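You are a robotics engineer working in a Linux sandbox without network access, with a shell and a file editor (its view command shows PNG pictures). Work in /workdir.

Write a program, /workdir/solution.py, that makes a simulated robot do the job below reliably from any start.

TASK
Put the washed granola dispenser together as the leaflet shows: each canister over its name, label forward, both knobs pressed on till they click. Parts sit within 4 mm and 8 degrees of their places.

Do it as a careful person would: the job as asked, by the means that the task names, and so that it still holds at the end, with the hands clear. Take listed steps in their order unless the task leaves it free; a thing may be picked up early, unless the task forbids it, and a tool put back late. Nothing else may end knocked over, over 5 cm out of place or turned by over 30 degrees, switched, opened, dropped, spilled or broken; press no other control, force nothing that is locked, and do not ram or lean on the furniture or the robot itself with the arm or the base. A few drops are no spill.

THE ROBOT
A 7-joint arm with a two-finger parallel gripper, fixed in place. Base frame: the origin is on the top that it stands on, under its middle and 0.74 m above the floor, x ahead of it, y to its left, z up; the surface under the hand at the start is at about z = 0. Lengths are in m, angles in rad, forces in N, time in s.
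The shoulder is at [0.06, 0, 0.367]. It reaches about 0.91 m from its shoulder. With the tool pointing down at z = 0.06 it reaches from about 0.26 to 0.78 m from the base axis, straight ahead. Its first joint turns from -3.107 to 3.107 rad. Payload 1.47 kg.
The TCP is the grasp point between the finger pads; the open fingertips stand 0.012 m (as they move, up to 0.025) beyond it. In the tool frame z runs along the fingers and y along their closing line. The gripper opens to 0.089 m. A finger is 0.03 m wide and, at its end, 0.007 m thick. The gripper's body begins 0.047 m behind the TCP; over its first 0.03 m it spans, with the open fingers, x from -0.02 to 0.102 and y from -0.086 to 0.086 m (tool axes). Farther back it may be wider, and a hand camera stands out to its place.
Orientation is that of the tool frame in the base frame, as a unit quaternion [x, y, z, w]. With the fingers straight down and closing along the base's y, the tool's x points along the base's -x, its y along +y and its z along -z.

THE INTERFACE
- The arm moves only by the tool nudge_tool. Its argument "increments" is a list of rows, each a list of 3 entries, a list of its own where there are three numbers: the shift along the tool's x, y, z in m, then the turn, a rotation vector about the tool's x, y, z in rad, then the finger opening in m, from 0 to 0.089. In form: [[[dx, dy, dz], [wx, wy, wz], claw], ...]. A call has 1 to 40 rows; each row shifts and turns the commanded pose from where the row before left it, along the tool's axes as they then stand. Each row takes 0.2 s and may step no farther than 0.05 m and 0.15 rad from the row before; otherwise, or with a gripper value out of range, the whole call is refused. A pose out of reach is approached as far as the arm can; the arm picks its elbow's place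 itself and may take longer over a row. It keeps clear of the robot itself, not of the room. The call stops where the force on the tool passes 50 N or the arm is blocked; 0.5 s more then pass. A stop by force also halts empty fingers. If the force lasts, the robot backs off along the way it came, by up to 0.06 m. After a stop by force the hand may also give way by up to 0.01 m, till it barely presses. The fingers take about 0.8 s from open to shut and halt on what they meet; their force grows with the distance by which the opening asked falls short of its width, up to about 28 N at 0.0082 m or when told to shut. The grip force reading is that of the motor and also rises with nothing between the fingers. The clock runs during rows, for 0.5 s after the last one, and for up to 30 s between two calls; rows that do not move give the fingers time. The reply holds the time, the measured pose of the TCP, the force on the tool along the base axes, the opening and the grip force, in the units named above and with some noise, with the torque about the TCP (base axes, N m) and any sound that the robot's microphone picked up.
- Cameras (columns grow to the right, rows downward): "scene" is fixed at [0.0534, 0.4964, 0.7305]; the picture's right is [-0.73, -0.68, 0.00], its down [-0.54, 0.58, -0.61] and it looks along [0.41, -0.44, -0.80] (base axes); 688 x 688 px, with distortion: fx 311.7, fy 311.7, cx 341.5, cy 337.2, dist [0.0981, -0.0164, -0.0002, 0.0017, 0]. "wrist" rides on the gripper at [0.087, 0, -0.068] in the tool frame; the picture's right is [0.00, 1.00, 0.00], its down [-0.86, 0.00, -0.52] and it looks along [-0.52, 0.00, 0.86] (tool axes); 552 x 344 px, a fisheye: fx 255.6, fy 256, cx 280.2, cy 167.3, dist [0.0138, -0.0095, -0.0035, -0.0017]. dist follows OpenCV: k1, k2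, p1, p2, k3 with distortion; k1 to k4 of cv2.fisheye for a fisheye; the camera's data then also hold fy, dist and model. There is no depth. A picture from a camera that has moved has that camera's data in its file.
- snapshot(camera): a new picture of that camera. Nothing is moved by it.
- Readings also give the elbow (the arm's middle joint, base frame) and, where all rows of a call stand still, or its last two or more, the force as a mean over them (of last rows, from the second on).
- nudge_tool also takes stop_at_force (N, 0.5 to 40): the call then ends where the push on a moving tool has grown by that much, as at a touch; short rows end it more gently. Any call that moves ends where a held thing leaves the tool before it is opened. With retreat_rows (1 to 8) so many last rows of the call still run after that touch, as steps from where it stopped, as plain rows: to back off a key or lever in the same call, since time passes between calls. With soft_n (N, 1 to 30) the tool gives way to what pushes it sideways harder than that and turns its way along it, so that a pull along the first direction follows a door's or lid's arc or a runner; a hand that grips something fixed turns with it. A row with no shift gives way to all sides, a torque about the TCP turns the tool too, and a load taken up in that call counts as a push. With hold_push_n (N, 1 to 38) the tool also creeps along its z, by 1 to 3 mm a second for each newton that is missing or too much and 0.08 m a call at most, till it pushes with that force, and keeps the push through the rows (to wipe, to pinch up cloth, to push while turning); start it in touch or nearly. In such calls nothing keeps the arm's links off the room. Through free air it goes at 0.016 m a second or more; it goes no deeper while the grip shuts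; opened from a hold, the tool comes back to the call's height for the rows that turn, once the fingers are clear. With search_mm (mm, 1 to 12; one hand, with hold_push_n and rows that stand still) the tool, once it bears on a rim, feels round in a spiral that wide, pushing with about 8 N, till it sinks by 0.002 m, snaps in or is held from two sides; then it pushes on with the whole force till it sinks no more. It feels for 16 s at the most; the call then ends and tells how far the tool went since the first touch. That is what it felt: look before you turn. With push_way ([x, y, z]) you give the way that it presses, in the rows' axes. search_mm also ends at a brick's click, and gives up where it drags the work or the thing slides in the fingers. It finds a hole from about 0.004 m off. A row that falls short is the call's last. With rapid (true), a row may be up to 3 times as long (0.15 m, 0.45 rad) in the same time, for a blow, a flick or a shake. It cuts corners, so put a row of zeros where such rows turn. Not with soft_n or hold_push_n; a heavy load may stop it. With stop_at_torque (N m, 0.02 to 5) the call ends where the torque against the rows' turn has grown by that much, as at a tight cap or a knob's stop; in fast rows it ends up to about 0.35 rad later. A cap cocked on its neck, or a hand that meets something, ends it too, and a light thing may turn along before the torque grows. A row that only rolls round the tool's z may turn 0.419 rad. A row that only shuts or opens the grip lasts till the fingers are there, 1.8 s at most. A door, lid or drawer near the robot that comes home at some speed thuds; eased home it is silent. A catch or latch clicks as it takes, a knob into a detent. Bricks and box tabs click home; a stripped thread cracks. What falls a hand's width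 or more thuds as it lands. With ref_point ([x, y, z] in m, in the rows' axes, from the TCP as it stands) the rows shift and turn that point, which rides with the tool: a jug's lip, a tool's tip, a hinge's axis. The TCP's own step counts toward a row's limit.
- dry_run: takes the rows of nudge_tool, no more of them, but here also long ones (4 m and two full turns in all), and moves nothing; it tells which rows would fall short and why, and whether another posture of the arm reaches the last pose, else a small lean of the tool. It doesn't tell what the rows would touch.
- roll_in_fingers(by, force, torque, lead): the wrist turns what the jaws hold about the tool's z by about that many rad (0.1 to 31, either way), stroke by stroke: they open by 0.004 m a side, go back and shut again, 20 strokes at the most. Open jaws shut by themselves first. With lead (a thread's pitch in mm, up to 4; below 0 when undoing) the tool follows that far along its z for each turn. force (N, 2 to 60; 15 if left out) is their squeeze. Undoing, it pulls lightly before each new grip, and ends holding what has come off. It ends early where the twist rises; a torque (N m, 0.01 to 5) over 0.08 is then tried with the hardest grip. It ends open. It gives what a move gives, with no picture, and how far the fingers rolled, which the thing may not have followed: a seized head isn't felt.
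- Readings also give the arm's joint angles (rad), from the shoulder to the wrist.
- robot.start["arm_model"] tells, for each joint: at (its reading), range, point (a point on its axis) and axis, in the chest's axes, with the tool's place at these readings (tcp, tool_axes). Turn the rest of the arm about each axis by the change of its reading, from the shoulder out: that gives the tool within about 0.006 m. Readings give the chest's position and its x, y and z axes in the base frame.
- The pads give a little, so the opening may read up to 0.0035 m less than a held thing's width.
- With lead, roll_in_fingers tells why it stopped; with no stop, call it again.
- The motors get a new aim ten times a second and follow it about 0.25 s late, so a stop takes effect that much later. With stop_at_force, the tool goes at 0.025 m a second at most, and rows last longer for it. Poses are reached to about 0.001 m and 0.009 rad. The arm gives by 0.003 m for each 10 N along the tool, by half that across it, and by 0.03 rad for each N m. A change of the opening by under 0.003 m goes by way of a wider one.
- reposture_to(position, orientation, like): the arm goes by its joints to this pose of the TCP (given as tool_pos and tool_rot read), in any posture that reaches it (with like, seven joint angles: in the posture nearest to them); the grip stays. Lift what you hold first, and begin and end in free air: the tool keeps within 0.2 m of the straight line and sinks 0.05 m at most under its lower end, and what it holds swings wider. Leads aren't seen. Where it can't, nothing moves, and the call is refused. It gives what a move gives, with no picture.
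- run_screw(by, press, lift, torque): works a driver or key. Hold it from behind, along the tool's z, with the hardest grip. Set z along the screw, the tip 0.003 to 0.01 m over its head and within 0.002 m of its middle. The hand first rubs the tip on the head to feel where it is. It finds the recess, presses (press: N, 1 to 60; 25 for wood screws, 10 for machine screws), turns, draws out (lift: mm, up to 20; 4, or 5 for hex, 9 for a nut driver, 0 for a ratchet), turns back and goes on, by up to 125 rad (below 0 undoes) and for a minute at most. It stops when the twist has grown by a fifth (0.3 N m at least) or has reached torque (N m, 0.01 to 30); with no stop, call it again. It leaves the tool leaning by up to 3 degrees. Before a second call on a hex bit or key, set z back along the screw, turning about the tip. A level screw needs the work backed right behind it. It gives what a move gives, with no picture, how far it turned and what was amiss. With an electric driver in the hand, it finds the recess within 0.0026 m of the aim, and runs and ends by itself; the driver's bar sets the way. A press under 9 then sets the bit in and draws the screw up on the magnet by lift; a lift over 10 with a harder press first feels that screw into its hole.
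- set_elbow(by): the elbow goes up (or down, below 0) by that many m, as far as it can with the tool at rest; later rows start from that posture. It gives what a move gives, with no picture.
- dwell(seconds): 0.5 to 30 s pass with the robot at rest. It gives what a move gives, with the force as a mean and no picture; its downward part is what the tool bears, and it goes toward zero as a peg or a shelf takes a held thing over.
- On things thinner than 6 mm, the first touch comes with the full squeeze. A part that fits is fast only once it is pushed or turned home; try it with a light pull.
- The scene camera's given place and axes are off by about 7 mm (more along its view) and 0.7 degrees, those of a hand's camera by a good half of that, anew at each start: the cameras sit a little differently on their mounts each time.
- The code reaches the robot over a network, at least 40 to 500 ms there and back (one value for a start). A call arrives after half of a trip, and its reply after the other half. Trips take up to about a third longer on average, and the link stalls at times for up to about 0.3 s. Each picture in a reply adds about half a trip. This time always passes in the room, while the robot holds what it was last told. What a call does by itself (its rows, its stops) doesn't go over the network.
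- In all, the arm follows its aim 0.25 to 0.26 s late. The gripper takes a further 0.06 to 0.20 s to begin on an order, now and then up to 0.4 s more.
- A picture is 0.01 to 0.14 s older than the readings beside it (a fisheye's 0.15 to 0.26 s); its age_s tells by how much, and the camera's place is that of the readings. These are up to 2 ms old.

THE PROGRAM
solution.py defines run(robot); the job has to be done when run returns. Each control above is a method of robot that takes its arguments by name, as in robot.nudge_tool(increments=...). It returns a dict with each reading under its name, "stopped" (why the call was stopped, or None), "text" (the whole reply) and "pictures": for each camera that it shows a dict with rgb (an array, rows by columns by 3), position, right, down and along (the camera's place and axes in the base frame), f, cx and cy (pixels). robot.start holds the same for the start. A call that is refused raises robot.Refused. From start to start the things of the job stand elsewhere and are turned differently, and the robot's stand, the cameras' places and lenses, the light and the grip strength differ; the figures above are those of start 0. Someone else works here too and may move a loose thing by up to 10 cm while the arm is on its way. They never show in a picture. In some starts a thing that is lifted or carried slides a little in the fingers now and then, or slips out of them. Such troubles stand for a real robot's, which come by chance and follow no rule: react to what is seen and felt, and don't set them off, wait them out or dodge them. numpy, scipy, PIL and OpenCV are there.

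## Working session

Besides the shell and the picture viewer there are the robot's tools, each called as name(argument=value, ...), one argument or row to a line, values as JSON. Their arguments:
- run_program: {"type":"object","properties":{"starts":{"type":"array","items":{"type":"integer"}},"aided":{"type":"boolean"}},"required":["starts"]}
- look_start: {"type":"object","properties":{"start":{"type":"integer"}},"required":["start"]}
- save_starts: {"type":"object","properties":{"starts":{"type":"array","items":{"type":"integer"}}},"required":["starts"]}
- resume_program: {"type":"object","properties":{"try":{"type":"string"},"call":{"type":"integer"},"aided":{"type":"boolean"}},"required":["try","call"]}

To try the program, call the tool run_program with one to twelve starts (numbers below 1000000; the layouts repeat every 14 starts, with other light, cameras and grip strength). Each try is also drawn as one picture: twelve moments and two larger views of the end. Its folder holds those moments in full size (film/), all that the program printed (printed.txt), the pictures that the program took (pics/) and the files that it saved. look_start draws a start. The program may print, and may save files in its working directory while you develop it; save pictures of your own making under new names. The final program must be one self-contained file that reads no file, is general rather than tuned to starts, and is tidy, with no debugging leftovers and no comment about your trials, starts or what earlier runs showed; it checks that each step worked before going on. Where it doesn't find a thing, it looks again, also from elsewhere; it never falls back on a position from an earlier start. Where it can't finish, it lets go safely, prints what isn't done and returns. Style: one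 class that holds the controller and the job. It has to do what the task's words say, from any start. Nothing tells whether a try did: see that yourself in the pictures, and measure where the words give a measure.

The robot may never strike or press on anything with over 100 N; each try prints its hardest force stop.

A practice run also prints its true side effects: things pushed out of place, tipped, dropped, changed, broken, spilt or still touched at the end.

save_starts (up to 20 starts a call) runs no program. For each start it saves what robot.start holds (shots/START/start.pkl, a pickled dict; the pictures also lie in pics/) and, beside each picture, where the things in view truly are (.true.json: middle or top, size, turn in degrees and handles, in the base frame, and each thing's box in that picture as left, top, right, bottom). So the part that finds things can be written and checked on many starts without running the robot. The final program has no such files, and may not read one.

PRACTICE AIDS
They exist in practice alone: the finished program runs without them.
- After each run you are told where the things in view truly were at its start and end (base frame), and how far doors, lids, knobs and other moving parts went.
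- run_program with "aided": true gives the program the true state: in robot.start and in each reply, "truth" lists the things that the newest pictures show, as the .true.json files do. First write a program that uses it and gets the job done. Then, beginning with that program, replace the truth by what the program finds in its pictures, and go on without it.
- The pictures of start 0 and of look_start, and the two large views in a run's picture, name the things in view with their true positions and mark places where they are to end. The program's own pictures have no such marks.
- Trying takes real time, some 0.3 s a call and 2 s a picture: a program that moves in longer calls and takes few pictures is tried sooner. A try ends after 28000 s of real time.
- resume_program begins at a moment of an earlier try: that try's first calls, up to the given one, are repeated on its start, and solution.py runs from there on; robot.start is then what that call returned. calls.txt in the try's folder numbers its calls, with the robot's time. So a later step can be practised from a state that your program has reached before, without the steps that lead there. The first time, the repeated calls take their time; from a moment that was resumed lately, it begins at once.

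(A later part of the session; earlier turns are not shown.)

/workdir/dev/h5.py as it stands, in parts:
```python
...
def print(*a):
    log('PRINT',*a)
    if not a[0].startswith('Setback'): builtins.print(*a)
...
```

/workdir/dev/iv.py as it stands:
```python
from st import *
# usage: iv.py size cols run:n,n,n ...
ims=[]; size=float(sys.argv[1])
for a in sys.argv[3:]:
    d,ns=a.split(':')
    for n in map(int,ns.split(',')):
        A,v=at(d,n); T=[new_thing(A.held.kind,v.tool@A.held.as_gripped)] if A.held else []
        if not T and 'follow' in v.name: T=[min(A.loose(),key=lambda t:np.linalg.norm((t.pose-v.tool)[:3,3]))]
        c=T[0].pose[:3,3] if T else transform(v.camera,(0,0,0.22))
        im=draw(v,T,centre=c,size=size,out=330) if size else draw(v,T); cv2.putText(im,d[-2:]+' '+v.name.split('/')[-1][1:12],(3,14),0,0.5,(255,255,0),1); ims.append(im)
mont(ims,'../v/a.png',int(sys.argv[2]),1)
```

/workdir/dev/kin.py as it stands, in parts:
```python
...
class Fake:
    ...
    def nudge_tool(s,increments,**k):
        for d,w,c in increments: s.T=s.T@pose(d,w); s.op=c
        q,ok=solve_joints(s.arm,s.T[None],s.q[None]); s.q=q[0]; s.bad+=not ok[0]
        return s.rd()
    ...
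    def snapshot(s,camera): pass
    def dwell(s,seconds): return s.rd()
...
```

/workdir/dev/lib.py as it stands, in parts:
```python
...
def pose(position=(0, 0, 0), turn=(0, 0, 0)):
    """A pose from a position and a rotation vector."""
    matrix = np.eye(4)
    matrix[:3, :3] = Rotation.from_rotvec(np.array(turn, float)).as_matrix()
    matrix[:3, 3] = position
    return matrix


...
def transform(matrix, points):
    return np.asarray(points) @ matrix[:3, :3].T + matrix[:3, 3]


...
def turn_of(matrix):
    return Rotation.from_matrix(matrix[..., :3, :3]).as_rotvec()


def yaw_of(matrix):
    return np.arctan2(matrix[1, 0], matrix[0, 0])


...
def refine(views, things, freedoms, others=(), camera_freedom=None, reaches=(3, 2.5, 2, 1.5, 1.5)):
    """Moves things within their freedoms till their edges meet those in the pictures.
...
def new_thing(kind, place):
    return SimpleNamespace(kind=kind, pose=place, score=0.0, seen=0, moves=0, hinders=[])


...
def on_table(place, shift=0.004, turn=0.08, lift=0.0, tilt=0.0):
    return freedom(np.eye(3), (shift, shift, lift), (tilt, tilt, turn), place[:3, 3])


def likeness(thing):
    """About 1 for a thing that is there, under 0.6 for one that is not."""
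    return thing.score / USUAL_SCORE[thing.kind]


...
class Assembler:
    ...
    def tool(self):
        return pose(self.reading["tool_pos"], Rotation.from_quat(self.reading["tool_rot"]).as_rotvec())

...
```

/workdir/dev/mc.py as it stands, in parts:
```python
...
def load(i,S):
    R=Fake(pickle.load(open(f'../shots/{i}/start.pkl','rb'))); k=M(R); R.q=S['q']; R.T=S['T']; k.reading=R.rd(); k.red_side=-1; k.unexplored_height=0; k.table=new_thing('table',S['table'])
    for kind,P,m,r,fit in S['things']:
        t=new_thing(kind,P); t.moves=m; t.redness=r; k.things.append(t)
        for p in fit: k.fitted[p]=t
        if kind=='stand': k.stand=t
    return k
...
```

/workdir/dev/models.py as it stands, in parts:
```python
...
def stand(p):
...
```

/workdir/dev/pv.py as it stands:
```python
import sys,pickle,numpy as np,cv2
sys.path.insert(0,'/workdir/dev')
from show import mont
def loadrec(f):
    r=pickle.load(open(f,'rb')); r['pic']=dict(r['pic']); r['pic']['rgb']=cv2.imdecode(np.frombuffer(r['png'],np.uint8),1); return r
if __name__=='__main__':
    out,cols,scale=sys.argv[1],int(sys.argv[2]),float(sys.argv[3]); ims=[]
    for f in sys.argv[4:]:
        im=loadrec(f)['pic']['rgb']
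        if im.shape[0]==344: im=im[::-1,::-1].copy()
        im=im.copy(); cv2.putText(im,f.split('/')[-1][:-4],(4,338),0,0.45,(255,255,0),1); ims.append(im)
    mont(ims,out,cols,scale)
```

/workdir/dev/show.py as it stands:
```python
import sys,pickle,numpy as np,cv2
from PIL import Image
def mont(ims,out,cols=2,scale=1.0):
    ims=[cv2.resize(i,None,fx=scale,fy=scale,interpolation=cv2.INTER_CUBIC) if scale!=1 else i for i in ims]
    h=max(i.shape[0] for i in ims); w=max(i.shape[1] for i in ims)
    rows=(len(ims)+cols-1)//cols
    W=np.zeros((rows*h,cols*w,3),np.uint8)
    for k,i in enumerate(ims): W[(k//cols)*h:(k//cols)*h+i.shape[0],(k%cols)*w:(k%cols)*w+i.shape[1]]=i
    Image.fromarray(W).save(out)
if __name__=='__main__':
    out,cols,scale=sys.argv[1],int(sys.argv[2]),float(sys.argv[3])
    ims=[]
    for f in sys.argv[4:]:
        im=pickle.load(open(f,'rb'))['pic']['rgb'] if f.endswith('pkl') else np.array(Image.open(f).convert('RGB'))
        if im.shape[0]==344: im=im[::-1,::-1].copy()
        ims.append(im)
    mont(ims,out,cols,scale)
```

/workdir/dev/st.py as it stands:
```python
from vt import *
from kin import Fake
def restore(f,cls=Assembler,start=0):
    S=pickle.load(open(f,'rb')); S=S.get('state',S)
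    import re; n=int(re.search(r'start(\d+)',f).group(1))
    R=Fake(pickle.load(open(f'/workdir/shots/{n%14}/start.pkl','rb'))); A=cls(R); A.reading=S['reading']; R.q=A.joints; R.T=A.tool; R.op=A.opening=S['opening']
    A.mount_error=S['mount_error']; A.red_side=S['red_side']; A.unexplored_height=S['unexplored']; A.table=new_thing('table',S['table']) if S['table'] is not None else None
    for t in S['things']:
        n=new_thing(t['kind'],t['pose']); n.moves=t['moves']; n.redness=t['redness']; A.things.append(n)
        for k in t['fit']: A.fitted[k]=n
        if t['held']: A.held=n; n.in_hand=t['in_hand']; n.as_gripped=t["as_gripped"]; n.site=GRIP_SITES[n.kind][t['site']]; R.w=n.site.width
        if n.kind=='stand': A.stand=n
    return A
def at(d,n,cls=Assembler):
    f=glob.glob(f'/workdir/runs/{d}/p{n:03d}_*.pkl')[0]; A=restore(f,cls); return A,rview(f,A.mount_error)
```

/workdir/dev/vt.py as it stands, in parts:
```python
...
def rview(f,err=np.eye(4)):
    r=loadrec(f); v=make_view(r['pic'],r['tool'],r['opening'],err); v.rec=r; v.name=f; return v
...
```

```bash
cd /workdir/dev; python iv.py 0.07 4 022_start54:50,51,52,53,54,55,56,57,69,70,71,72 2>&1 | tail -3; sed -n 255,300p ../runs/022_start54/calls2.txt | cut -c1-150
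```

```text
318 nudge_tool 3 None grip/take/take/advance/advance t 554.0 [0.5211, 0.1828, 0.2869] F [0.0, -0.4, -0.5] op 0.082 0.1 None ['mean force: [-0.15, 0.13
319 reposture_to 0 None travel/take/take/advance/advance t 555.4 [0.4713, 0.1717, 0.2742] F [0.6, 0.1, 0.1] op 0.082 0.1 None [] [0.431, 0.047, 0.037,
320 dwell 0 None look/<lambda>/follow_part/follow_part/take t 556.5 [0.4715, 0.1717, 0.2742] F [0.7, 0.1, -0.5] op 0.082 0.0 None ['mean force: [0.02,
322 nudge_tool 11 4 move/feel_way/take/take/advance t 559.9 [0.4715, 0.1701, 0.234] F [0.3, 0.4, 0.1] op 0.082 0.0 None [] [0.428, 0.103, 0.037, 2.19,
323 nudge_tool 15 4 move/feel_way/take/take/advance t 563.5 [0.4719, 0.1727, 0.1735] F [-0.6, -0.6, -0.1] op 0.082 0.1 None [] [0.428, 0.223, 0.035, 2
324 nudge_tool 2 4 move/feel_way/take/take/advance t 564.5 [0.4698, 0.1693, 0.1684] F [-0.8, -0.1, 0.1] op 0.082 0.0 None [] [0.424, 0.227, 0.031, 2.2
325 dwell 0 None look/<lambda>/follow_part/follow_part/take t 565.6 [0.4699, 0.1695, 0.1686] F [0.6, 0.0, 0.1] op 0.082 0.2 None ['mean force: [0.04, 
327 nudge_tool 1 4 move/feel_way/take/take/advance t 566.8 [0.4724, 0.1724, 0.1676] F [-0.6, -0.5, 0.0] op 0.082 0.1 None [] [0.426, 0.237, 0.033, 2.2
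328 nudge_tool 1 None move/settle/take/take/advance t 567.6 [0.472, 0.1715, 0.1685] F [-0.1, 0.3, -0.3] op 0.082 0.0 None [] [0.424, 0.232, 0.033, 2.2
329 nudge_tool 1 None move/settle/take/take/advance t 568.4 [0.4729, 0.171, 0.1673] F [-0.3, 0.4, 0.9] op 0.082 0.1 None [] [0.424, 0.237, 0.031, 2.23
330 nudge_tool 3 None grip/take/take/advance/advance t 570.2 [0.4727, 0.1708, 0.1676] F [-0.3, 0.2, -0.6] op 0.0582 27.7 None ['mean force: [-0.19, 0.
331 nudge_tool 2 None move/leave_by/take/take/advance t 571.2 [0.4713, 0.1711, 0.1731] F [-0.2, 0.8, -1.3] op 0.0582 27.9 None [] [0.421, 0.223, 0.035
332 nudge_tool 6 None move/leave_by/take/take/advance t 573.0 [0.4706, 0.1707, 0.2356] F [-1.0, 0.4, 0.2] op 0.0582 27.7 None [] [0.415, 0.096, 0.049,
333 nudge_tool 4 None move/leave_by/take/take/advance t 574.4 [0.4716, 0.1712, 0.2747] F [-0.1, -0.6, -0.7] op 0.0582 27.3 None [] [0.415, 0.044, 0.05
334 reposture_to 0 None travel/insert/insert/advance/advance t 578.5 [0.4717, 0.17, 0.2256] F [-0.6, 0.0, -0.3] op 0.0582 27.7 None [] [0.435, 0.061, 
335 dwell 0 None look/<lambda>/insert/insert/advance t 579.6 [0.4718, 0.17, 0.2256] F [0.6, 0.2, -0.7] op 0.0582 28.1 None ['mean force: [0.13, -0.23,
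337 nudge_tool 1 None move/insert/insert/advance/advance t 580.9 [0.4713, 0.1719, 0.2255] F [0.4, 0.2, -0.6] op 0.0582 27.7 None [] [0.44, 0.065, -0.0
338 nudge_tool 12 4 move/feel_way/insert/insert/advance t 583.9 [0.4713, 0.1702, 0.1793] F [0.3, -0.4, -1.2] op 0.0582 27.2 None [] [0.433, 0.155, -0.
339 nudge_tool 1 None move/settle/insert/insert/advance t 584.6 [0.4711, 0.1699, 0.1804] F [0.0, 0.6, -1.0] op 0.0582 27.4 None [] [0.431, 0.154, -0.0
340 nudge_tool 1 None move/settle/insert/insert/advance t 585.5 [0.4711, 0.1699, 0.1803] F [0.0, 0.4, -0.3] op 0.0582 27.7 None [] [0.431, 0.154, -0.0
341 dwell 0 None look/<lambda>/has_slid/insert/insert t 586.5 [0.4711, 0.1699, 0.1803] F [0.9, -0.3, -1.0] op 0.0582 28.2 None ['mean force: [-0.13, -
343 nudge_tool 19 3 move/press_home/press_home/insert/insert t 590.9 [0.4726, 0.1709, 0.1657] F [0.4, -0.4, 0.2] op 0.0582 27.5 stopped in row 16: the
344 nudge_tool 3 None grip/insert/insert/advance/advance t 592.3 [0.4726, 0.1709, 0.1657] F [1.1, 0.3, 0.6] op 0.0707 0.0 None ['mean force: [-0.13, 0
345 nudge_tool 8 None move/insert/insert/advance/advance t 594.5 [0.4732, 0.1699, 0.2248] F [0.4, 0.3, 0.2] op 0.0707 0.0 None [] [0.429, 0.066, -0.04
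346 dwell 0 None look/<lambda>/inspect/advance/advance t 595.6 [0.4733, 0.1701, 0.2246] F [-0.2, 0.8, 0.3] op 0.0707 0.0 None ['mean force: [-0.04, 0.
348 reposture_to 0 None travel/look_at/inspect/advance/advance t 598.2 [0.4689, 0.1712, 0.2981] F [-0.4, 1.0, 0.0] op 0.0707 0.1 None [] [0.473, -0.19
349 dwell 0 None look/<lambda>/look_at/inspect/advance t 599.3 [0.469, 0.1711, 0.2982] F [-0.2, 0.8, -0.2] op 0.0707 0.1 None ['mean force: [-0.01, 0.
351 nudge_tool 3 None grip/take/take/advance/advance t 605.8 [0.469, 0.1711, 0.2981] F [-0.2, -0.2, 0.6] op 0.0319 0.1 None ['mean force: [0.07, 0.01,
352 reposture_to 0 None travel/take/take/advance/advance t 609.3 [0.608, -0.0488, 0.1352] F [0.8, 0.2, -0.1] op 0.0319 0.1 None [] [-0.152, 0.545, 0.0
353 dwell 0 None look/<lambda>/follow_part/follow_part/take t 610.4 [0.6077, -0.0488, 0.1353] F [0.8, 0.3, 0.0] op 0.0319 0.0 None ['mean force: [-0.0
355 nudge_tool 11 4 move/feel_way/take/take/advance t 613.8 [0.6087, -0.0484, 0.0947] F [-0.2, 0.0, -0.6] op 0.0319 0.0 None [] [-0.157, 0.632, 0.035,
356 nudge_tool 15 4 move/feel_way/take/take/advance t 617.6 [0.6065, -0.0502, 0.0359] F [0.7, 0.0, -0.2] op 0.0319 0.1 None [] [-0.171, 0.763, 0.051, 
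357 nudge_tool 2 4 move/feel_way/take/take/advance t 618.6 [0.6071, -0.047, 0.0282] F [1.1, 0.6, -0.6] op 0.0319 0.1 None [] [-0.168, 0.785, 0.054, 1.
358 dwell 0 None look/<lambda>/follow_part/follow_part/take t 619.6 [0.6071, -0.0471, 0.0284] F [0.7, 0.8, 0.1] op 0.0319 0.1 None ['mean force: [-0.1
360 nudge_tool 1 4 move/feel_way/take/take/advance t 621.2 [0.6094, -0.0498, 0.0297] F [-0.7, -0.1, 0.3] op 0.0319 0.0 None [] [-0.182, 0.791, 0.059, 
361 nudge_tool 1 None move/settle/take/take/advance t 622.0 [0.6094, -0.0505, 0.0293] F [0.6, -0.1, 0.4] op 0.0319 0.0 None [] [-0.173, 0.789, 0.052, 
362 nudge_tool 1 None move/settle/take/take/advance t 622.8 [0.6084, -0.0502, 0.0295] F [-0.7, -0.2, 0.3] op 0.0319 0.1 None [] [-0.173, 0.787, 0.051,
363 nudge_tool 3 None grip/take/take/advance/advance t 624.4 [0.6079, -0.0504, 0.0297] F [0.4, 0.3, 0.1] op 0.0081 27.6 None ['mean force: [0.03, 0.21
364 nudge_tool 2 None move/leave_by/take/take/advance t 625.4 [0.6079, -0.0489, 0.0336] F [-0.2, 0.4, -0.7] op 0.0077 28.6 None [] [-0.171, 0.775, 0.0
365 nudge_tool 6 None move/leave_by/take/take/advance t 627.2 [0.608, -0.0477, 0.096] F [0.1, 0.1, -1.0] op 0.0077 28.5 None [] [-0.171, 0.628, 0.049,
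366 nudge_tool 4 None move/leave_by/take/take/advance t 628.6 [0.6079, -0.0497, 0.1333] F [-0.3, 0.2, -0.2] op 0.0077 27.5 None [] [-0.182, 0.548, 0.0
367 reposture_to 0 None travel/insert/insert/advance/advance t 630.1 [0.5351, 0.0933, 0.2588] F [-0.1, -0.5, -0.5] op 0.0077 27.9 None [] [0.054, 0.11
368 reposture_to 0 None travel/insert/insert/advance/advance t 631.2 [0.4717, 0.121, 0.2401] F [-1.0, 0.3, -0.5] op 0.0077 27.9 None [] [0.099, -0.035
369 dwell 0 None look/<lambda>/insert/insert/advance t 632.2 [0.4722, 0.1207, 0.2401] F [0.2, -0.6, -0.1] op 0.0077 27.6 None ['mean force: [0.0, -0.0
371 nudge_tool 1 None move/insert/insert/advance/advance t 637.3 [0.4719, 0.1208, 0.2379] F [-0.5, 0.5, -1.4] op 0.0077 28.3 None [] [0.099, -0.03, 0.
372 nudge_tool 7 4 move/feel_way/insert/insert/advance t 639.3 [0.4721, 0.1205, 0.2129] F [0.1, -0.4, -0.7] op 0.0077 27.9 None [] [0.099, 0.019, 0.13
```

View /workdir/v/a.png

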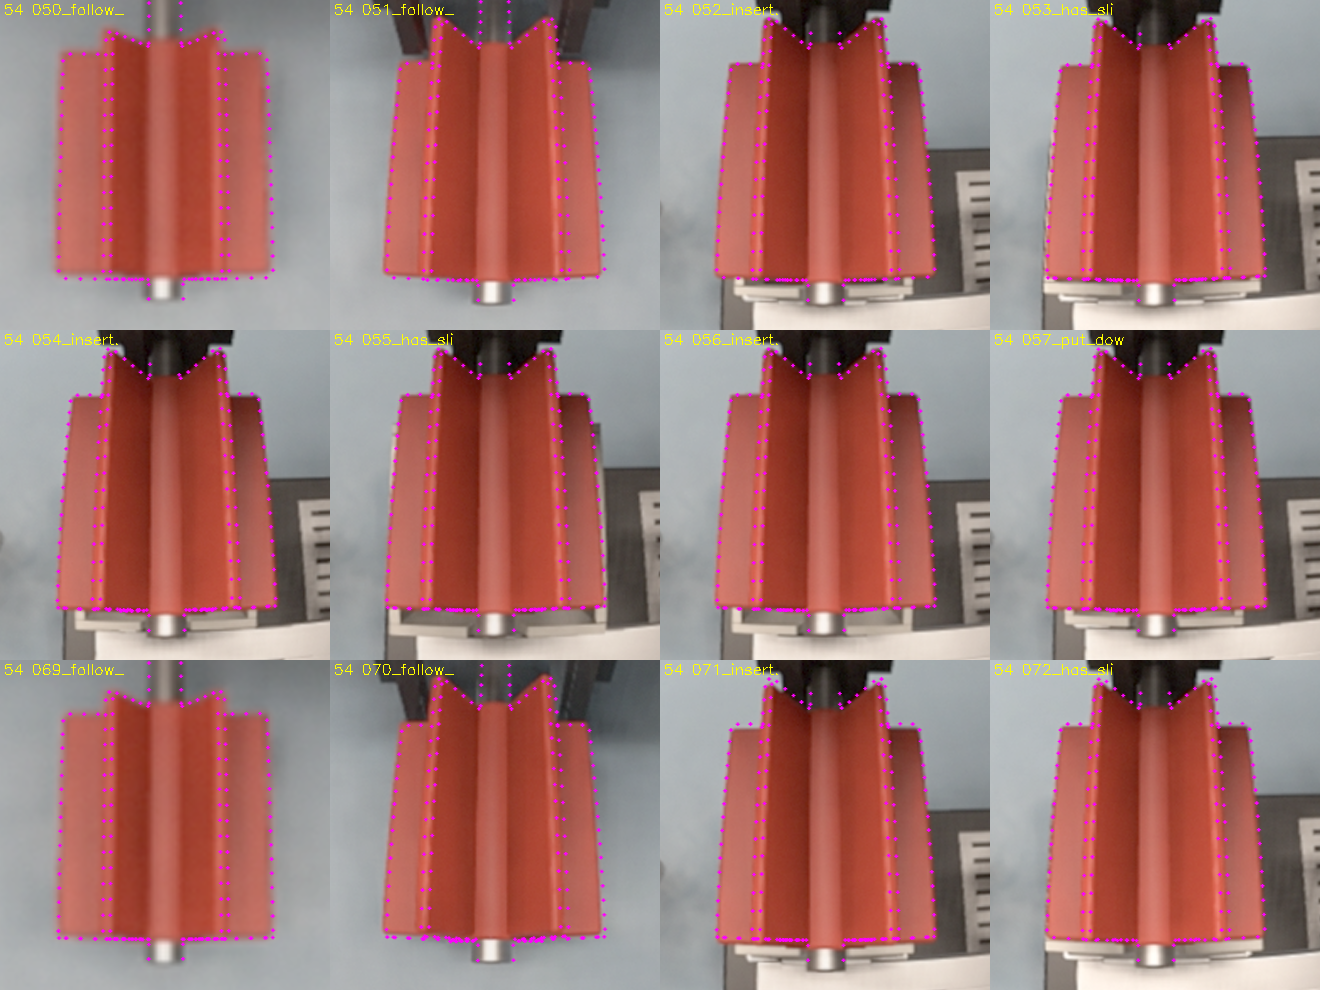

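```bash
cd /workdir/dev; head -4 ../runs/022_start54/log.txt | cut -c1-200; cat > /tmp/a.py <<'EOF'
from st import *
d='022_start54'
for n in (52,53,54,55,56,57,71,72):
    A,v=at(d,n); H=A.fitted['housing',1]; W=v.tool@A.held.in_hand
    print(n,v.name[-14:],'stand',np.round(A.stand.pose[:3,3],4),round(np.degrees(yaw_of(A.stand.pose)),2),'housing',np.round(H.pose[:3,3],4),np.round(np.degrees(turn_of(H.pose)),1),'wheel',np.round(W[:3,3],4),np.round(np.degrees(turn_of(W)),1),'tool',np.round(v.tool[:3,3],4))
EOF
PYTHONPATH=. python /tmp/a.py; awk '$1>=262 && $1<=296' ../runs/022_start54/calls2.txt | cut -c1-140 | sed 's/move\///; s/\/insert\/insert.* t / t /'
```

```text
SURVEY t 86.4 cpu 57.977 pics 15 mount [-0.01   1.857  1.779] [ 0.956 -0.25   2.125] red -1 missing []
  table [-0.001  0.057  0.   ] -0.071 1.682
   stand [0.4   0.173 0.   ] like 1.053 13647 no truth 0
   leaflet [0.696 0.318 0.   ] like 1.346 479 no truth 0
262 reposture_to 0 None travel t 446.1 [0.4708, 0.1201, 0.2394] F [1.0, -0.6, -0.4] op 0.0072 28.4 None [] [0.
263 dwell 0 None look/<lambda> t 447.2 [0.471, 0.1198, 0.2396] F [-0.5, -0.2, -1.1] op 0.0072 28.1 None ['mean force: 
265 nudge_tool 1 None insert/insert/advance/advance t 452.6 [0.4704, 0.1228, 0.2375] F [0.1, -1.0, -0.5] op 0.0072 27.9 None [] [0.079,
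266 nudge_tool 7 4 feel_way t 454.5 [0.4707, 0.1202, 0.2137] F [-0.4, -0.3, -0.3] op 0.0072 28.3 None [] [0.079, 
267 nudge_tool 1 None settle t 455.3 [0.4707, 0.1201, 0.2128] F [0.0, 0.2, -0.6] op 0.0072 27.6 None [] [0.079, 0
268 nudge_tool 1 None settle t 456.1 [0.4697, 0.1217, 0.2127] F [0.1, -0.1, -0.3] op 0.0072 28.0 None [] [0.08, 0
269 dwell 0 None look/<lambda>/has_slid t 457.2 [0.4698, 0.1216, 0.2128] F [0.8, -0.6, -0.2] op 0.0072 27.4 None ['mean force:
271 nudge_tool 40 3 press_home/press_home t 467.8 [0.4717, 0.1221, 0.1844] F [-0.6, -1.2, 1.2] op 0.0072 28.0 stopped in 
272 nudge_tool 22 4 press_home/press_home t 469.4 [0.4713, 0.1221, 0.184] F [0.1, 0.1, 1.0] op 0.0072 28.1 stopped in row
273 nudge_tool 9 None insert/insert/advance/advance t 471.7 [0.4707, 0.1221, 0.2368] F [0.5, -0.4, -0.7] op 0.0072 28.2 None [] [0.08, 
274 dwell 0 None look/<lambda> t 472.8 [0.4705, 0.1221, 0.2364] F [-0.8, 0.1, -0.2] op 0.0072 28.0 None ['mean force: 
276 nudge_tool 1 None insert/insert/advance/advance t 477.5 [0.4711, 0.1209, 0.2385] F [-0.2, -0.1, -0.7] op 0.0072 27.5 None [] [0.079
277 nudge_tool 7 4 feel_way t 479.5 [0.4718, 0.1208, 0.2129] F [0.6, -0.1, -0.4] op 0.0072 27.9 None [] [0.08, 0.
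278 nudge_tool 1 None settle t 480.3 [0.4718, 0.1205, 0.2129] F [0.0, 0.1, -0.3] op 0.0072 27.9 None [] [0.079, 0
279 nudge_tool 1 None settle t 481.1 [0.4721, 0.1206, 0.2125] F [-0.4, 0.9, 1.2] op 0.0072 27.4 None [] [0.079, 0
280 dwell 0 None look/<lambda>/has_slid t 482.1 [0.4719, 0.1206, 0.2125] F [0.5, 0.3, 1.5] op 0.0072 27.4 None ['mean force: [
282 nudge_tool 40 3 press_home/press_home t 487.4 [0.4717, 0.1205, 0.2124] F [0.9, 0.5, 1.6] op 0.0072 28.0 stopped in ro
283 nudge_tool 40 4 press_home/press_home t 488.7 [0.4726, 0.1199, 0.2131] F [0.1, 0.9, 1.7] op 0.0072 27.8 stopped in ro
284 nudge_tool 5 None insert/insert/advance/advance t 490.3 [0.4713, 0.1195, 0.2376] F [0.0, 0.3, -0.8] op 0.0072 27.9 None [] [0.077, 
285 dwell 0 None look/<lambda> t 491.4 [0.4711, 0.1195, 0.2373] F [-0.5, -0.4, -1.0] op 0.0072 28.2 None ['mean force:
287 nudge_tool 1 None insert/insert/advance/advance t 496.1 [0.4708, 0.1225, 0.2383] F [-0.5, 0.3, -0.3] op 0.0072 27.8 None [] [0.08, 
288 nudge_tool 7 4 feel_way t 498.1 [0.4701, 0.1216, 0.2122] F [0.0, -0.4, -0.8] op 0.0072 28.1 None [] [0.082, 0
289 nudge_tool 1 None settle t 498.9 [0.4701, 0.1214, 0.213] F [-0.3, -0.2, -1.1] op 0.0072 27.8 None [] [0.082, 
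290 nudge_tool 1 None settle t 499.7 [0.4689, 0.1221, 0.2129] F [-0.8, 0.3, -0.4] op 0.0072 27.6 None [] [0.082, 
291 nudge_tool 40 3 press_home/press_home t 505.8 [0.4699, 0.1226, 0.1875] F [-0.3, -0.2, -0.2] op 0.0072 27.5 stopped in
292 nudge_tool 25 4 press_home/press_home t 507.5 [0.4698, 0.1225, 0.1869] F [0.3, -0.7, 0.5] op 0.0072 27.8 stopped in r
293 nudge_tool 9 None insert/insert/advance/advance t 509.9 [0.4705, 0.1226, 0.239] F [-0.3, -0.6, -1.7] op 0.0072 28.0 None [] [0.08, 
294 dwell 0 None look/<lambda>/put_down/put_down/advance t 511.0 [0.4703, 0.1227, 0.2386] F [0.9, -0.4, -0.8] op 0.0072 28.1 None ['mean for
296 reposture_to 0 None travel/put_down/put_down/advance/advance t 516.9 [0.5459, 0.077, 0.2435] F [-0.2, -0.2, -0.8] op 0.0072 28.1 None []Traceback (most recent call last):
  File "/tmp/a.py", line 1, in <module>
    from st import *
  File "/workdir/dev/st.py", line 1, in <module>
    from vt import *
  File "/workdir/dev/vt.py", line 4, in <module>
    import lib
  File "/workdir/dev/lib.py", line 9, in <module>
    import cv2
ModuleNotFoundError: No module named 'cv2'
```

```bash
cd /workdir/dev; cat > py <<'EOF'
#!/bin/bash
cd /workdir/dev; PYTHONPATH=/workdir/dev:$PYTHONPATH exec python "$@"
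EOF
chmod +x py; ./py /tmp/a.py; grep -h SURVEY ../runs/02[0-2]_*/log.txt | cut -c1-110 | tail -20
```

```text
52 052_insert.pkl stand [0.4  0.17 0.  ] -0.04 housing [0.47 0.17 0.12] [0.1 0.  0.1] wheel [0.47 0.17 0.23] [ 0.1 -0.   0.1] tool [0.47 0.12 0.24]
53 3_has_slid.pkl stand [0.4  0.17 0.  ] -0.04 housing [0.47 0.17 0.12] [0.1 0.  0.1] wheel [0.47 0.17 0.2 ] [ 0.2  0.  -0.1] tool [0.47 0.12 0.21]
54 054_insert.pkl stand [0.4  0.17 0.  ] -0.04 housing [0.47 0.17 0.12] [0.1 0.  0.1] wheel [0.47 0.17 0.23] [-0.  -0.1  0.1] tool [0.47 0.12 0.24]
55 5_has_slid.pkl stand [0.4  0.17 0.  ] -0.04 housing [0.47 0.17 0.12] [0.1 0.  0.1] wheel [0.47 0.17 0.2 ] [ 0.3 -0.1  0.2] tool [0.47 0.12 0.21]
56 056_insert.pkl stand [0.4  0.17 0.  ] -0.04 housing [0.47 0.17 0.12] [0.1 0.  0.1] wheel [0.47 0.17 0.23] [ 0.2 -0.   0.4] tool [0.47 0.12 0.24]
57 7_put_down.pkl stand [0.4  0.17 0.  ] -0.04 housing [0.47 0.17 0.12] [0.1 0.  0.1] wheel [0.47 0.17 0.23] [ 0.   0.  -0.1] tool [0.47 0.12 0.24]
71 071_insert.pkl stand [0.4  0.17 0.  ] -0.04 housing [0.47 0.17 0.13] [-0.  -0.  -0.1] wheel [0.47 0.17 0.23] [-0.1 -0.1 -0. ] tool [0.47 0.12 0.24]
72 2_has_slid.pkl stand [0.4  0.17 0.  ] -0.04 housing [0.47 0.17 0.13] [-0.  -0.  -0.1] wheel [0.47 0.17 0.2 ] [ 0.1 -0.1  0. ] tool [0.47 0.12 0.21]
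SURVEY t 75.9 cpu 46.602 pics 15 mount [-0.27   1.042 -6.579] [ 6.248 -1.598  2.998] red -1 missing []
SURVEY t 96.0 cpu 49.149 pics 15 mount [ 0.662 -0.728  2.023] [-5.943  7.119 -5.406] red -1 missing []
SURVEY t 79.6 cpu 51.946 pics 15 mount [-0.397  0.303  6.147] [-1.993  5.584  1.83 ] red -1 missing []
SURVEY t 96.8 cpu 48.43 pics 15 mount [ -0.534  -1.129 -10.94 ] [-1.532 -1.155  4.85 ] red -1 missing []
SURVEY t 84.9 cpu 50.538 pics 15 mount [2.579 0.619 5.217] [-6.834 -4.299  5.814] red -1 missing []
SURVEY t 83.3 cpu 44.725 pics 15 mount [ 0.923 -4.382 -2.767] [-7.695  4.829  0.981] red -1 missing []
SURVEY t 85.5 cpu 53.788 pics 15 mount [-0.684  0.773 -3.009] [ 3.433  2.824 -4.237] red -1 missing []
SURVEY t 84.0 cpu 55.938 pics 15 mount [ 0.526  0.324 -2.521] [ 1.878 -5.067 -1.923] red -1 missing []
SURVEY t 93.8 cpu 58.951 pics 15 mount [ 2.276 -3.017 -4.615] [-1.026  3.251 -7.94 ] red -1 missing []
SURVEY t 83.0 cpu 62.81 pics 15 mount [ 4.467 -2.307 -1.407] [-10.671   4.951   1.381] red -1 missing []
SURVEY t 95.4 cpu 59.32 pics 15 mount [ 4.968 -4.732 -2.674] [-4.333 -3.951 -5.341] red -1 missing []
SURVEY t 92.5 cpu 60.431 pics 15 mount [ 1.4   -3.308  3.602] [-1.994  0.695  1.85 ] red -1 missing []
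SURVEY t 86.4 cpu 57.977 pics 15 mount [-0.01   1.857  1.779] [ 0.956 -0.25   2.125] red -1 missing []
SURVEY t 120.8 cpu 60.323 pics 15 mount [ 1.017 -0.674 -8.632] [ 4.064  1.761 -0.532] red -1 missing []
SURVEY t 81.4 cpu 60.665 pics 15 mount [ 0.664 -0.855 -5.518] [ 0.741 -0.318  0.177] red -1 missing []
SURVEY t 93.5 cpu 58.063 pics 15 mount [-0.159  0.319 -6.036] [-4.549 -2.91  -0.003] red -1 missing []
SURVEY t 97.3 cpu 57.375 pics 15 mount [-0.683  1.526 -2.107] [-1.262  2.128 -2.656] red -1 missing []
SURVEY t 94.0 cpu 58.657 pics 15 mount [ 1.271  2.714 -6.845] [-4.328 -2.673 -3.815] red -1 missing []
SURVEY t 101.4 cpu 55.028 pics 15 mount [-0.569  1.74   1.132] [-2.803  2.391 -1.62 ] red -1 missing []
```

```bash
cd /workdir; for d in runs/01[6-9]_* runs/02[01]_*; do grep -m1 -E "^   stand" $d/log.txt 2>/dev/null | sed "s/.*err/${d:5}/; s/yaw.*//" ; done | paste - - - | column -t | cut -c1-200; cat dev/vt.py | head -60
```

```text
import os; os.environ["OMP_NUM_THREADS"]=os.environ["OPENBLAS_NUM_THREADS"]="1"
import sys,glob,time,os
sys.path.insert(0,'/workdir/dev')
import lib
from lib import *
from pv import loadrec
from show import mont
np.set_printoptions(precision=2,suppress=True,linewidth=170)
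def rview(f,err=np.eye(4)):
    r=loadrec(f); v=make_view(r['pic'],r['tool'],r['opening'],err); v.rec=r; v.name=f; return v
def draw(v,things,others=(),centre=None,size=None,out=550,gam=0.6):
    im=(255*(v.rgb/255)**gam).astype(np.uint8)
    if centre is None: s=out/552; uv=np.array([275.5,171.5]); shape=(out,int(out*344/552))
    else: uv=project(v,np.array([centre]))[0][0]; s=out/(size/np.linalg.norm(centre-v.camera[:3,3])*255); shape=(out,out)
    M=np.array([[-s,0,shape[0]/2+s*uv[0]],[0,-s,shape[1]/2+s*uv[1]]]); im=cv2.warpAffine(im,M,shape,flags=cv2.INTER_CUBIC)
    for t in things:
        i=visible_edges(v,t.kind,t.pose,[o for o in (*things,*others) if o is not t])
        for u in project(v,transform(t.pose,lib.MODELS[t.kind].points[i]))[0]@M[:,:2].T+M[:,2]: cv2.circle(im,tuple(np.round(u*4).astype(int)),5 if centre is not None else 2,(255,0,255),-1,cv2.LINE_AA,2)
    return im
def truth_things(views):
    T={}
    for v in views:
        for t in v.rec['truth']: T[(t['name'],tuple(np.round(t['centre'],2)))]=t
    out=[]
    for t in T.values():
        n=thing_from_truth(t)
        if not any(o.kind==n.kind and np.linalg.norm(o.pose[:3,3]-n.pose[:3,3])<0.01 for o in out): out.append(n)
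    return out
def flat(t,s=0.003,a=0.05): return freedom(np.eye(3),(s,s,0),(0,0,a),t.pose[:3,3])
CAMF=freedom(np.eye(3),[0.004]*3,[0.008]*3,np.zeros(3))
def survey_views(d,err=np.eye(4)): return [rview(f,err) for f in sorted(glob.glob(d+'/p00[0-7]_[os][vu]*.pkl'))]bash: column: command not found
```

```bash
cd /workdir; for d in runs/01[6-9]_* runs/02[01]_*; do grep -m1 -E "^   stand" $d/log.txt 2>/dev/null | sed "s/.*err/${d:5}/; s/yaw.*//; s/start//" ; done | paste - - - - | cut -c1-200; grep -h -m1 "^   stand" runs/022*/log.txt | cut -c1-50; ls runs/022_start54 | head -20 | tr '\n' ' '
```

```text
016_16 [ 0.5 -0.2  0. ] 	016_17 [0.1 0.8 0. ] 	016_18 [0.2 0.  0. ] 	016_20 [-0.1  0.6  0. ] 
016_23 [-0.8  0.8  0. ] 	016_24 [-0.8  0.9  0. ] 	016_25 [ 0.2 -0.6  0. ] 	016_26 [ 0.8 -0.2  0. ] 
016_27 [-0.8 -0.2  0. ] 	016_29 [-0.8 -0.1  0. ] 	016_31 [0.9 0.7 0. ] 	016_32 [-0.1  0.2  0. ] 
017_18 [0.2 0.  0. ] 	017_20 [-0.1  0.6  0. ] 	017_23 [-0.8  0.8  0. ] 	017_24 [-0.7  0.9  0. ] 
017_25 [ 0.1 -0.6  0. ] 	017_32 [-0.2  0.3  0. ] 	019_30 [ 0.6 -0.1  0. ] 	019_33 [-0.3 -1.1  0. ] 
019_34 [-0.6  0.4  0. ] 	019_37 [0.1 0.4 0. ] 	019_39 [-0.3  1.6  0. ] 	019_41 [0.7 1.4 0. ] 
020_42 [-0.5 -1.4  0. ] 	020_43 [-0.9 -0.2  0. ] 	020_44 [0.3 0.1 0. ] 	020_45 [0.9 0.3 0. ] 
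020_46 [0.9 1.3 0. ] 	020_47 [0.5 0.  0. ] 	021_48 [-0.8  0.3  0. ] 	021_49 [ 0.5 -0.6  0. ] 
021_50 [-1.2 -0.6  0. ] 	021_51 [0.9 0.4 0. ] 	021_52 [ 0.4 -0.6  0. ] 	021_53 [-0.1 -0.6  0. ] 
   stand [0.4   0.173 0.   ] like 1.053 13647 no t
   stand [0.5   0.071 0.   ] like 1.067 14483 no t
   stand [ 0.55  -0.122  0.   ] like 1.057 14372 n
   stand [ 0.264 -0.373  0.   ] like 1.086 14989 n
   stand [ 0.5   -0.171  0.   ] like 1.074 14670 n
   stand [0.5   0.072 0.   ] like 1.095 13847 no t
   stand [ 0.401 -0.128  0.   ] like 0.988 12842 n
calls.txt calls2.txt film film.png log.txt p000_find_stand.pkl p001_find_stand.pkl p002_find_stand.pkl p003_find_stand.pkl p004_sweep_table.pkl p005_sweep_table.pkl p006_sweep_table.pkl p007_sweep_table.pkl p008_sweep_table.pkl p009_sweep_table.pkl p010_survey.pkl p011_survey.pkl p012_survey.pkl p013_survey.pkl p014_survey.pkl 
```

```bash
cd /workdir/dev; cat truthlib.py | head -30; cat > w4.py <<'EOF'
from st import *
import re
rows=[]
for d in sorted(glob.glob('../runs/019_*')+glob.glob('../runs/02[01]_*')+glob.glob('../runs/017_*')+glob.glob('../runs/022_start54')):
    for f in sorted(glob.glob(d+'/p*_has_slid.pkl')):
        r=pickle.load(open(f,'rb')); h=[t for t in r['state']['things'] if t['held']]
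        if not h or h[0]['kind']!='wheel': continue
        try: A=restore(f)
        except Exception as e: continue
        v=rview(f,A.mount_error); T={t['name']:t for t in r['truth'] if t['name'] in('dispenser stand',)}
        W=v.tool@A.held.in_hand; R=A.stand.pose[:3,:3]
        held=new_thing('wheel',W)
        st=new_thing('stand',A.stand.pose); oth=[t for t in A.things if t is not A.stand and t is not A.held]+[held]
        refine([v],[st],[on_table(st.pose,0.002,0.002)],oth)
        key=min([k for k in A.fitted if k[0]=='housing'],key=lambda k:np.linalg.norm((A.fitted[k].pose-W)[:2,3])); H=A.fitted[key]
        hs=new_thing('housing',H.pose); refine([v],[hs],[on_table(H.pose,0.002,0.002)],[t for t in oth if t is not H]+[A.stand])
        if not r['truth']: print(d[-2:],'stand shift',1000*(st.pose-A.stand.pose)[:3,3]@R,'housing',1000*(hs.pose-H.pose)[:3,3]@R,hs.seen,round(likeness(hs),2)); continue
        def tr(name,p):
            c=[np.array(t['centre']) for t in r['truth'] if t['name']==name]
            return (p-min(c,key=lambda c:np.linalg.norm(c-p)))@R*1000 if c else np.full(3,np.nan)
        e=[tr('paddle wheel',transform(W,(0,-.01,0))),tr('dispenser stand',transform(A.stand.pose,(0,0,.08))),tr('dispenser stand',transform(st.pose,(0,0,.08))),tr('wheel housing',transform(H.pose,(0,0,.025))),tr('wheel housing',transform(hs.pose,(0,0,.025)))]
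        rows.append(np.array(e)[:,:2]); print(d[-2:],*np.round(np.array(e)[:,1],1),st.seen,hs.seen,round(likeness(hs),2))
a=np.array(rows); a=a[np.abs(a[:,0]).max(1)<5]
print(len(a),'mean',np.nanmean(a,0).T,'std',np.nanstd(a,0).T)
for k,n in enumerate(('stand survey','stand here','housing inspect','housing here'),1): print(n,np.nanmean(a[:,0]-a[:,k],0),np.nanstd(a[:,0]-a[:,k],0))
EOF
./py w4.py
```

```text
import re,json,pickle
KIND={'black spout':'spout','wheel housing':'housing','paddle wheel':'wheel','ribbed knob':'knob','granola canister':'canister','muesli canister':'canister','canister lid':'lid','dispenser stand':'stand','leaflet':'leaflet'}
def thing_from_truth(t):
    k=KIND[t['name']]; c=np.array(t['centre']); T=pose((c[0],c[1],0),Z*np.radians(t['yaw']))
    if k=='wheel': T=T@pose((0,0.010,0.0197))
    if k=='leaflet': T=T@pose((0,-0.0965,0))
    return SimpleNamespace(kind=k,pose=T,colour={'granola canister':'orange','muesli canister':'green'}.get(t['name']),in_hand=None)
def offline_truth(i):
    T={}
    for c in ['scene','wrist']:
        for t in json.load(open(f'/workdir/shots/{i}/pics/000_{c}.true.json'))['things']: T[(t['name'],tuple(t['centre']))]=t
    th=[thing_from_truth(t) for t in T.values()]
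    if not any(t.kind=='stand' for t in th):
        th.append(thing_from_truth(dict(name='dispenser stand',**{2:dict(centre=[0.5,-0.171,0],yaw=180),12:dict(centre=[0.4,0.171,0],yaw=0)}[i])))
    st=[t for t in th if t.kind=='stand'][0]
    if not any(t.kind=='leaflet' for t in th):
        th.append(SimpleNamespace(kind='leaflet',pose=st.pose@pose((0.38,0.18,0)),colour=None))
    return th
18 -0.0 0.0 -0.1 -0.4 -0.5 485 72 1.07
18 -0.0 0.0 0.0 -0.2 -0.2 466 89 1.07
20 0.9 0.5 0.5 0.2 0.4 359 45 0.9
20 1.1 0.5 0.4 6.6 5.2 359 42 0.88
20 0.4 0.5 0.6 4.5 3.5 363 46 0.96
23 1.0 0.8 0.6 0.2 -0.0 383 75 0.96
23 0.5 0.8 0.7 -0.5 -0.7 429 164 1.01
24 -0.1 0.9 0.7 -0.9 -0.6 369 59 1.07
24 0.2 0.9 0.7 -0.0 -0.3 472 109 1.06
24 -0.2 0.9 0.8 -1.0 -0.7 473 107 1.06
24 -0.6 0.9 0.5 -1.0 -1.2 471 104 1.04
25 -0.4 -0.6 -0.4 -0.6 -0.2 368 46 0.79
25 -0.3 -0.6 -0.3 -0.7 -0.3 471 157 1.0
32 -0.8 0.3 0.2 -0.6 -0.6 451 119 1.17
32 9.7 0.3 0.3 -0.8 -1.3 465 149 1.2
32 10.9 0.3 0.4 0.2 -0.1 467 132 1.26
32 14.9 0.3 0.3 0.2 -0.2 430 137 1.26
32 -0.6 0.3 0.2 -0.2 -0.2 323 138 1.08
30 0.3 0.1 0.1 -0.7 -0.7 529 146 1.02
30 0.9 0.1 0.2 0.1 0.2 428 163 1.0
33 0.7 1.1 1.2 0.8 0.6 464 79 0.89
33 1.0 1.1 1.1 0.8 1.0 469 100 0.97
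33 0.8 1.1 0.9 1.0 0.7 388 132 0.92
34 0.7 0.7 0.5 0.3 -0.1 394 98 1.01
34 0.9 0.7 0.5 0.3 -0.2 425 111 1.03
34 1.2 0.7 0.6 0.4 0.3 439 102 1.1
37 0.1 0.4 0.4 0.0 -0.2 448 68 1.07
37 0.3 0.4 0.0 0.0 -0.2 419 130 1.18
37 0.1 0.4 0.4 -0.6 -0.9 425 165 1.04
39 1.1 1.6 1.6 0.6 0.7 471 84 1.11
39 -0.0 1.6 1.5 0.4 0.2 423 159 1.06
39 1.1 1.6 1.1 0.4 0.1 427 160 1.05
41 1.4 1.4 0.8 -0.0 -0.1 408 119 0.86
41 0.7 1.4 1.2 0.3 0.0 405 163 1.0
42 1.4 1.4 1.5 1.0 0.8 464 107 1.08
42 1.2 1.4 1.3 1.0 0.6 474 115 1.07
43 -0.2 -0.8 -0.9 -1.0 -0.8 476 109 1.03
43 -0.4 -0.8 -0.9 -0.7 -0.9 476 71 0.97
44 0.3 -0.1 -0.0 -0.5 -0.4 406 79 0.88
44 -0.0 -0.1 -0.1 -0.9 -0.5 355 43 1.06
45 -0.1 0.3 0.8 -0.4 -0.3 478 142 1.04
45 0.4 0.3 0.5 -1.4 -0.9 475 165 1.16
45 -0.3 0.3 0.2 0.1 -0.2 383 75 1.04
46 1.4 1.3 0.9 0.1 -0.1 443 110 0.99
46 1.1 1.3 0.9 0.3 0.4 398 113 0.89
47 0.0 -0.0 0.4 -0.0 0.2 452 143 1.03
47 0.3 -0.0 -0.1 -0.0 0.1 401 150 1.13
48 1.4 0.8 0.9 0.3 0.5 466 84 1.1
49 1.0 0.6 0.5 0.6 0.2 370 48 1.11
49 1.2 0.6 0.3 -0.2 0.0 465 143 1.1
49 1.0 0.6 0.3 -0.2 0.2 468 145 1.09
50 -0.7 -1.2 -1.0 -0.8 -0.5 426 165 1.0
50 0.1 -1.2 -0.9 -0.9 -0.7 305 132 1.05
52 -0.5 -0.6 -0.4 -1.3 -1.2 492 176 1.12
52 0.3 -0.6 -0.2 -0.6 -0.4 410 157 1.07
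52 -0.4 -0.6 -0.2 -0.6 -0.2 455 160 0.98
53 0.5 -0.6 -0.8 -0.9 -0.7 426 143 1.07
53 -0.0 -0.6 -0.6 -1.0 -0.6 437 162 1.1
54 stand shift [ 0.4 -0.4  0. ] housing [ 0.11 -0.4   0.  ] 107 1.08
54 stand shift [ 0.45 -0.25  0.  ] housing [ 0.73 -0.56  0.  ] 107 0.59
54 stand shift [ 0.37 -0.35  0.  ] housing [ 0.58 -0.36  0.  ] 99 1.09
54 stand shift [ 0.47 -0.2   0.  ] housing [ 1.37 -0.87  0.  ] 99 0.96
55 mean [[ 0.11 -0.04  0.14  0.1   0.27]
 [ 0.39  0.4   0.36  0.03 -0.  ]] std [[0.43 0.5  0.53 0.76 0.8 ]
 [0.62 0.73 0.63 1.25 0.99]]
stand survey [ 0.15 -0.01] [0.5  0.59]
stand here [-0.03  0.03] [0.5  0.57]
housing inspect [0.01 0.36] [0.71 1.12]
housing here [-0.16  0.39] [0.69 0.9 ]
```

```bash
cd /workdir; sed -n '268,274p' runs/022_start54/calls.txt | cut -c1-160; cat > solution.py <<'EOF'
def run(robot):
    r=robot.snapshot(camera='wrist')
    for t in r['truth']:
        if t['name'] in('paddle wheel','wheel housing','dispenser stand','black spout'): print(t['name'],t['centre'],t['yaw'],t['tilt'])
    print(robot.dwell(seconds=0.5)['tool_pos'])
EOF
cat > /tmp/a.py <<'EOF'
from st import *
np.set_printoptions(precision=4)
d='022_start54'
for n in (53,55,72):
    A,v=at(d,n); H=A.fitted['housing',1]; W=v.tool@A.held.in_hand
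    print(n,v.name[-14:],'stand',np.round(A.stand.pose[:3,3],4),'housing',np.round(H.pose[:3,3],4),'wheel',np.round(transform(W,(0,-.01,0)),4),'tool',np.round(v.tool[:3,3],4))
EOF
dev/py /tmp/a.py
```

```text
268 456.1 s nudge_tool
269 457.2 s dwell
270 457.3 s snapshot
271 467.8 s nudge_tool
272 469.4 s nudge_tool
273 471.7 s nudge_tool
274 472.8 s dwell
53 3_has_slid.pkl stand [0.3997 0.1725 0.    ] housing [0.471  0.1714 0.1247] wheel [0.4704 0.162  0.2037] tool [0.4698 0.1216 0.2128]
55 5_has_slid.pkl stand [0.3997 0.1725 0.    ] housing [0.471  0.1714 0.1247] wheel [0.4722 0.1612 0.2036] tool [0.4719 0.1206 0.2125]
72 2_has_slid.pkl stand [0.3997 0.1725 0.    ] housing [0.4723 0.1713 0.1253] wheel [0.4724 0.162  0.203 ] tool [0.4723 0.1209 0.2126]
```

resume_program(
  try="022_start54",
  call=270,
  aided=true,
)

```text
start 54: the program ran to its end; ended at 458 s after 2 calls; force stops 0; side effects: disp wheel1 is still touched; picture: runs/023_start54/film.png
truly, at the start (base frame, m): black spout middle [0.349, -0.036, 0.019], turned 27.0 degrees; wheel housing middle [0.178, 0.128, 0.025], turned 138.0 degrees; paddle wheel middle [0.224, -0.015, 0.02], turned -7.0 degrees; granola canister middle [0.304, 0.364, 0.068], turned -129.0 degrees; canister lid middle [0.129, 0.27, 0.016], turned 63.0 degrees; black spout middle [0.474, -0.031, 0.019], turned -9.0 degrees; wheel housing middle [0.813, 0.16, 0.025], turned 158.0 degrees; paddle wheel middle [0.641, 0.0, 0.02], turned -2.0 degrees; muesli canister middle [0.642, 0.177, 0.068], turned 158.0 degrees; canister lid middle [0.775, -0.014, 0.016], turned 17.0 degrees; ribbed knob middle [0.163, 0.048, 0.011], turned 93.0 degrees; ribbed knob middle [0.466, 0.046, 0.011], turned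 130.0 degrees
truly, at the end (base frame, m): black spout middle [0.328, 0.17, 0.106], turned 90.0 degrees; wheel housing middle [0.329, 0.171, 0.15], turned 180.0 degrees; paddle wheel middle [0.224, -0.015, 0.02], turned -7.0 degrees; granola canister middle [0.304, 0.364, 0.068], turned -129.0 degrees; canister lid middle [0.129, 0.27, 0.016], turned 63.0 degrees; black spout middle [0.472, 0.17, 0.106], turned 0.0 degrees; wheel housing middle [0.472, 0.171, 0.15], turned 0.0 degrees; paddle wheel middle [0.471, 0.161, 0.204], turned 0.0 degrees; muesli canister middle [0.642, 0.177, 0.068], turned 158.0 degrees; canister lid middle [0.775, -0.014, 0.016], turned 17.0 degrees; ribbed knob middle [0.163, 0.048, 0.011], turned 93.0 degrees; ribbed knob middle [0.466, 0.046, 0.011], turned 130.0 degrees; dispenser stand middle [0.4, 0.171, 0.08], turned 0.0 degrees; leaflet middle [0.695, 0.411, 0.133], turned 1.0 degrees
black spout [0.328, 0.17, 0.106] 90.0 0
wheel housing [0.329, 0.171, 0.15] 180.0 0
paddle wheel [0.224, -0.015, 0.02] -7.0 90
black spout [0.472, 0.17, 0.106] 0.0 0
wheel housing [0.472, 0.171, 0.15] 0.0 0
paddle wheel [0.471, 0.161, 0.204] 0.0 89
dispenser stand [0.4, 0.171, 0.08] 0.0 0
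[0.4707, 0.1213, 0.2129]
```

```bash
cd /workdir; cat > solution.py <<'EOF'
import numpy as np
from scipy.spatial.transform import Rotation as R
def run(robot):
    r=robot.dwell(seconds=0.5); M=R.from_quat(r['tool_rot']).as_matrix()
    def go(d,n,**k):
        return robot.nudge_tool(increments=[[(np.array(d)@M/n).tolist(),[0,0,0],0]]*n,**k)
    def show(r):
        T=robot.snapshot(camera='wrist')['truth']; m=robot.dwell(seconds=1.0)
        print(r['tool_pos'],m['text'].split('mean force:')[1].split('\n')[0],str(r['stopped'])[:14],[(t['centre'],t['yaw'],t['tilt']) for t in T if t['name'] in('paddle wheel','wheel housing') and t['centre'][0]>0.4])
    r=go([0.001,0.0005,-0.018],18,stop_at_force=3); show(r)
    for k in range(9):
        r=go([0,0,-0.003],3,stop_at_force=3); show(r)
EOF
```

```text
(no output)
```

resume_program(
  try="022_start54",
  call=270,
  aided=true,
)

```text
start 54: the program ran to its end; ended at 491 s after 31 calls; force stops 0; side effects: disp wheel1 is still touched; picture: runs/024_start54/film.png
truly, at the start (base frame, m): black spout middle [0.349, -0.036, 0.019], turned 27.0 degrees; wheel housing middle [0.178, 0.128, 0.025], turned 138.0 degrees; paddle wheel middle [0.224, -0.015, 0.02], turned -7.0 degrees; granola canister middle [0.304, 0.364, 0.068], turned -129.0 degrees; canister lid middle [0.129, 0.27, 0.016], turned 63.0 degrees; black spout middle [0.474, -0.031, 0.019], turned -9.0 degrees; wheel housing middle [0.813, 0.16, 0.025], turned 158.0 degrees; paddle wheel middle [0.641, 0.0, 0.02], turned -2.0 degrees; muesli canister middle [0.642, 0.177, 0.068], turned 158.0 degrees; canister lid middle [0.775, -0.014, 0.016], turned 17.0 degrees; ribbed knob middle [0.163, 0.048, 0.011], turned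 93.0 degrees; ribbed knob middle [0.466, 0.046, 0.011], turned 130.0 degrees
truly, at the end (base frame, m): black spout middle [0.328, 0.17, 0.106], turned 90.0 degrees; wheel housing middle [0.329, 0.171, 0.15], turned 180.0 degrees; paddle wheel middle [0.224, -0.015, 0.02], turned -7.0 degrees; granola canister middle [0.304, 0.364, 0.068], turned -129.0 degrees; canister lid middle [0.129, 0.27, 0.016], turned 63.0 degrees; wheel housing middle [0.473, 0.171, 0.15], turned 0.0 degrees; paddle wheel middle [0.473, 0.162, 0.175], turned 0.0 degrees; muesli canister middle [0.642, 0.177, 0.068], turned 158.0 degrees; canister lid middle [0.775, -0.014, 0.016], turned 17.0 degrees; ribbed knob middle [0.163, 0.048, 0.011], turned 93.0 degrees; ribbed knob middle [0.466, 0.046, 0.011], turned 130.0 degrees; dispenser stand middle [0.4, 0.171, 0.08], turned 0.0 degrees; leaflet middle [0.695, 0.411, 0.133], turned 1.0 degrees
[0.4721, 0.1226, 0.194]  [0.06, 0.15, -0.37] None [([0.472, 0.171, 0.15], 0.0, 0), ([0.473, 0.162, 0.185], 0.0, 89)]
[0.4725, 0.1227, 0.1917]  [-0.09, -0.22, -0.48] None [([0.472, 0.171, 0.15], 0.0, 0), ([0.473, 0.162, 0.183], 0.0, 89)]
[0.473, 0.123, 0.1886]  [-0.39, -0.17, 0.42] stopped in row [([0.472, 0.171, 0.15], 0.0, 0), ([0.473, 0.162, 0.18], 0.0, 89)]
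[0.4723, 0.1231, 0.1869]  [-0.43, -0.25, 0.24] stopped in row [([0.472, 0.171, 0.15], 0.0, 0), ([0.472, 0.162, 0.178], 0.0, 90)]
[0.4724, 0.123, 0.1857]  [0.0, 0.05, -0.51] stopped in row [([0.472, 0.171, 0.15], 0.0, 0), ([0.473, 0.162, 0.177], 0.0, 90)]
[0.4726, 0.1227, 0.1849]  [0.0, -0.12, -0.72] stopped in row [([0.473, 0.171, 0.151], 0.0, 0), ([0.473, 0.162, 0.177], 0.0, 90)]
[0.4729, 0.1228, 0.1852]  [-0.77, -2.28, 0.39] stopped in row [([0.473, 0.171, 0.15], 0.0, 0), ([0.473, 0.162, 0.177], 0.0, 90)]
[0.4724, 0.1227, 0.1842]  [-0.06, -0.39, -0.16] stopped in row [([0.473, 0.171, 0.15], 0.0, 0), ([0.473, 0.162, 0.176], 0.0, 90)]
[0.4725, 0.1226, 0.1835]  [-0.52, -0.17, 0.33] stopped in row [([0.473, 0.171, 0.15], 0.0, 0), ([0.473, 0.162, 0.176], 0.0, 90)]
[0.4725, 0.1225, 0.1833]  [-0.53, -0.29, 0.56] stopped in row [([0.473, 0.171, 0.15], 0.0, 0), ([0.473, 0.162, 0.175], 0.0, 90)]
```

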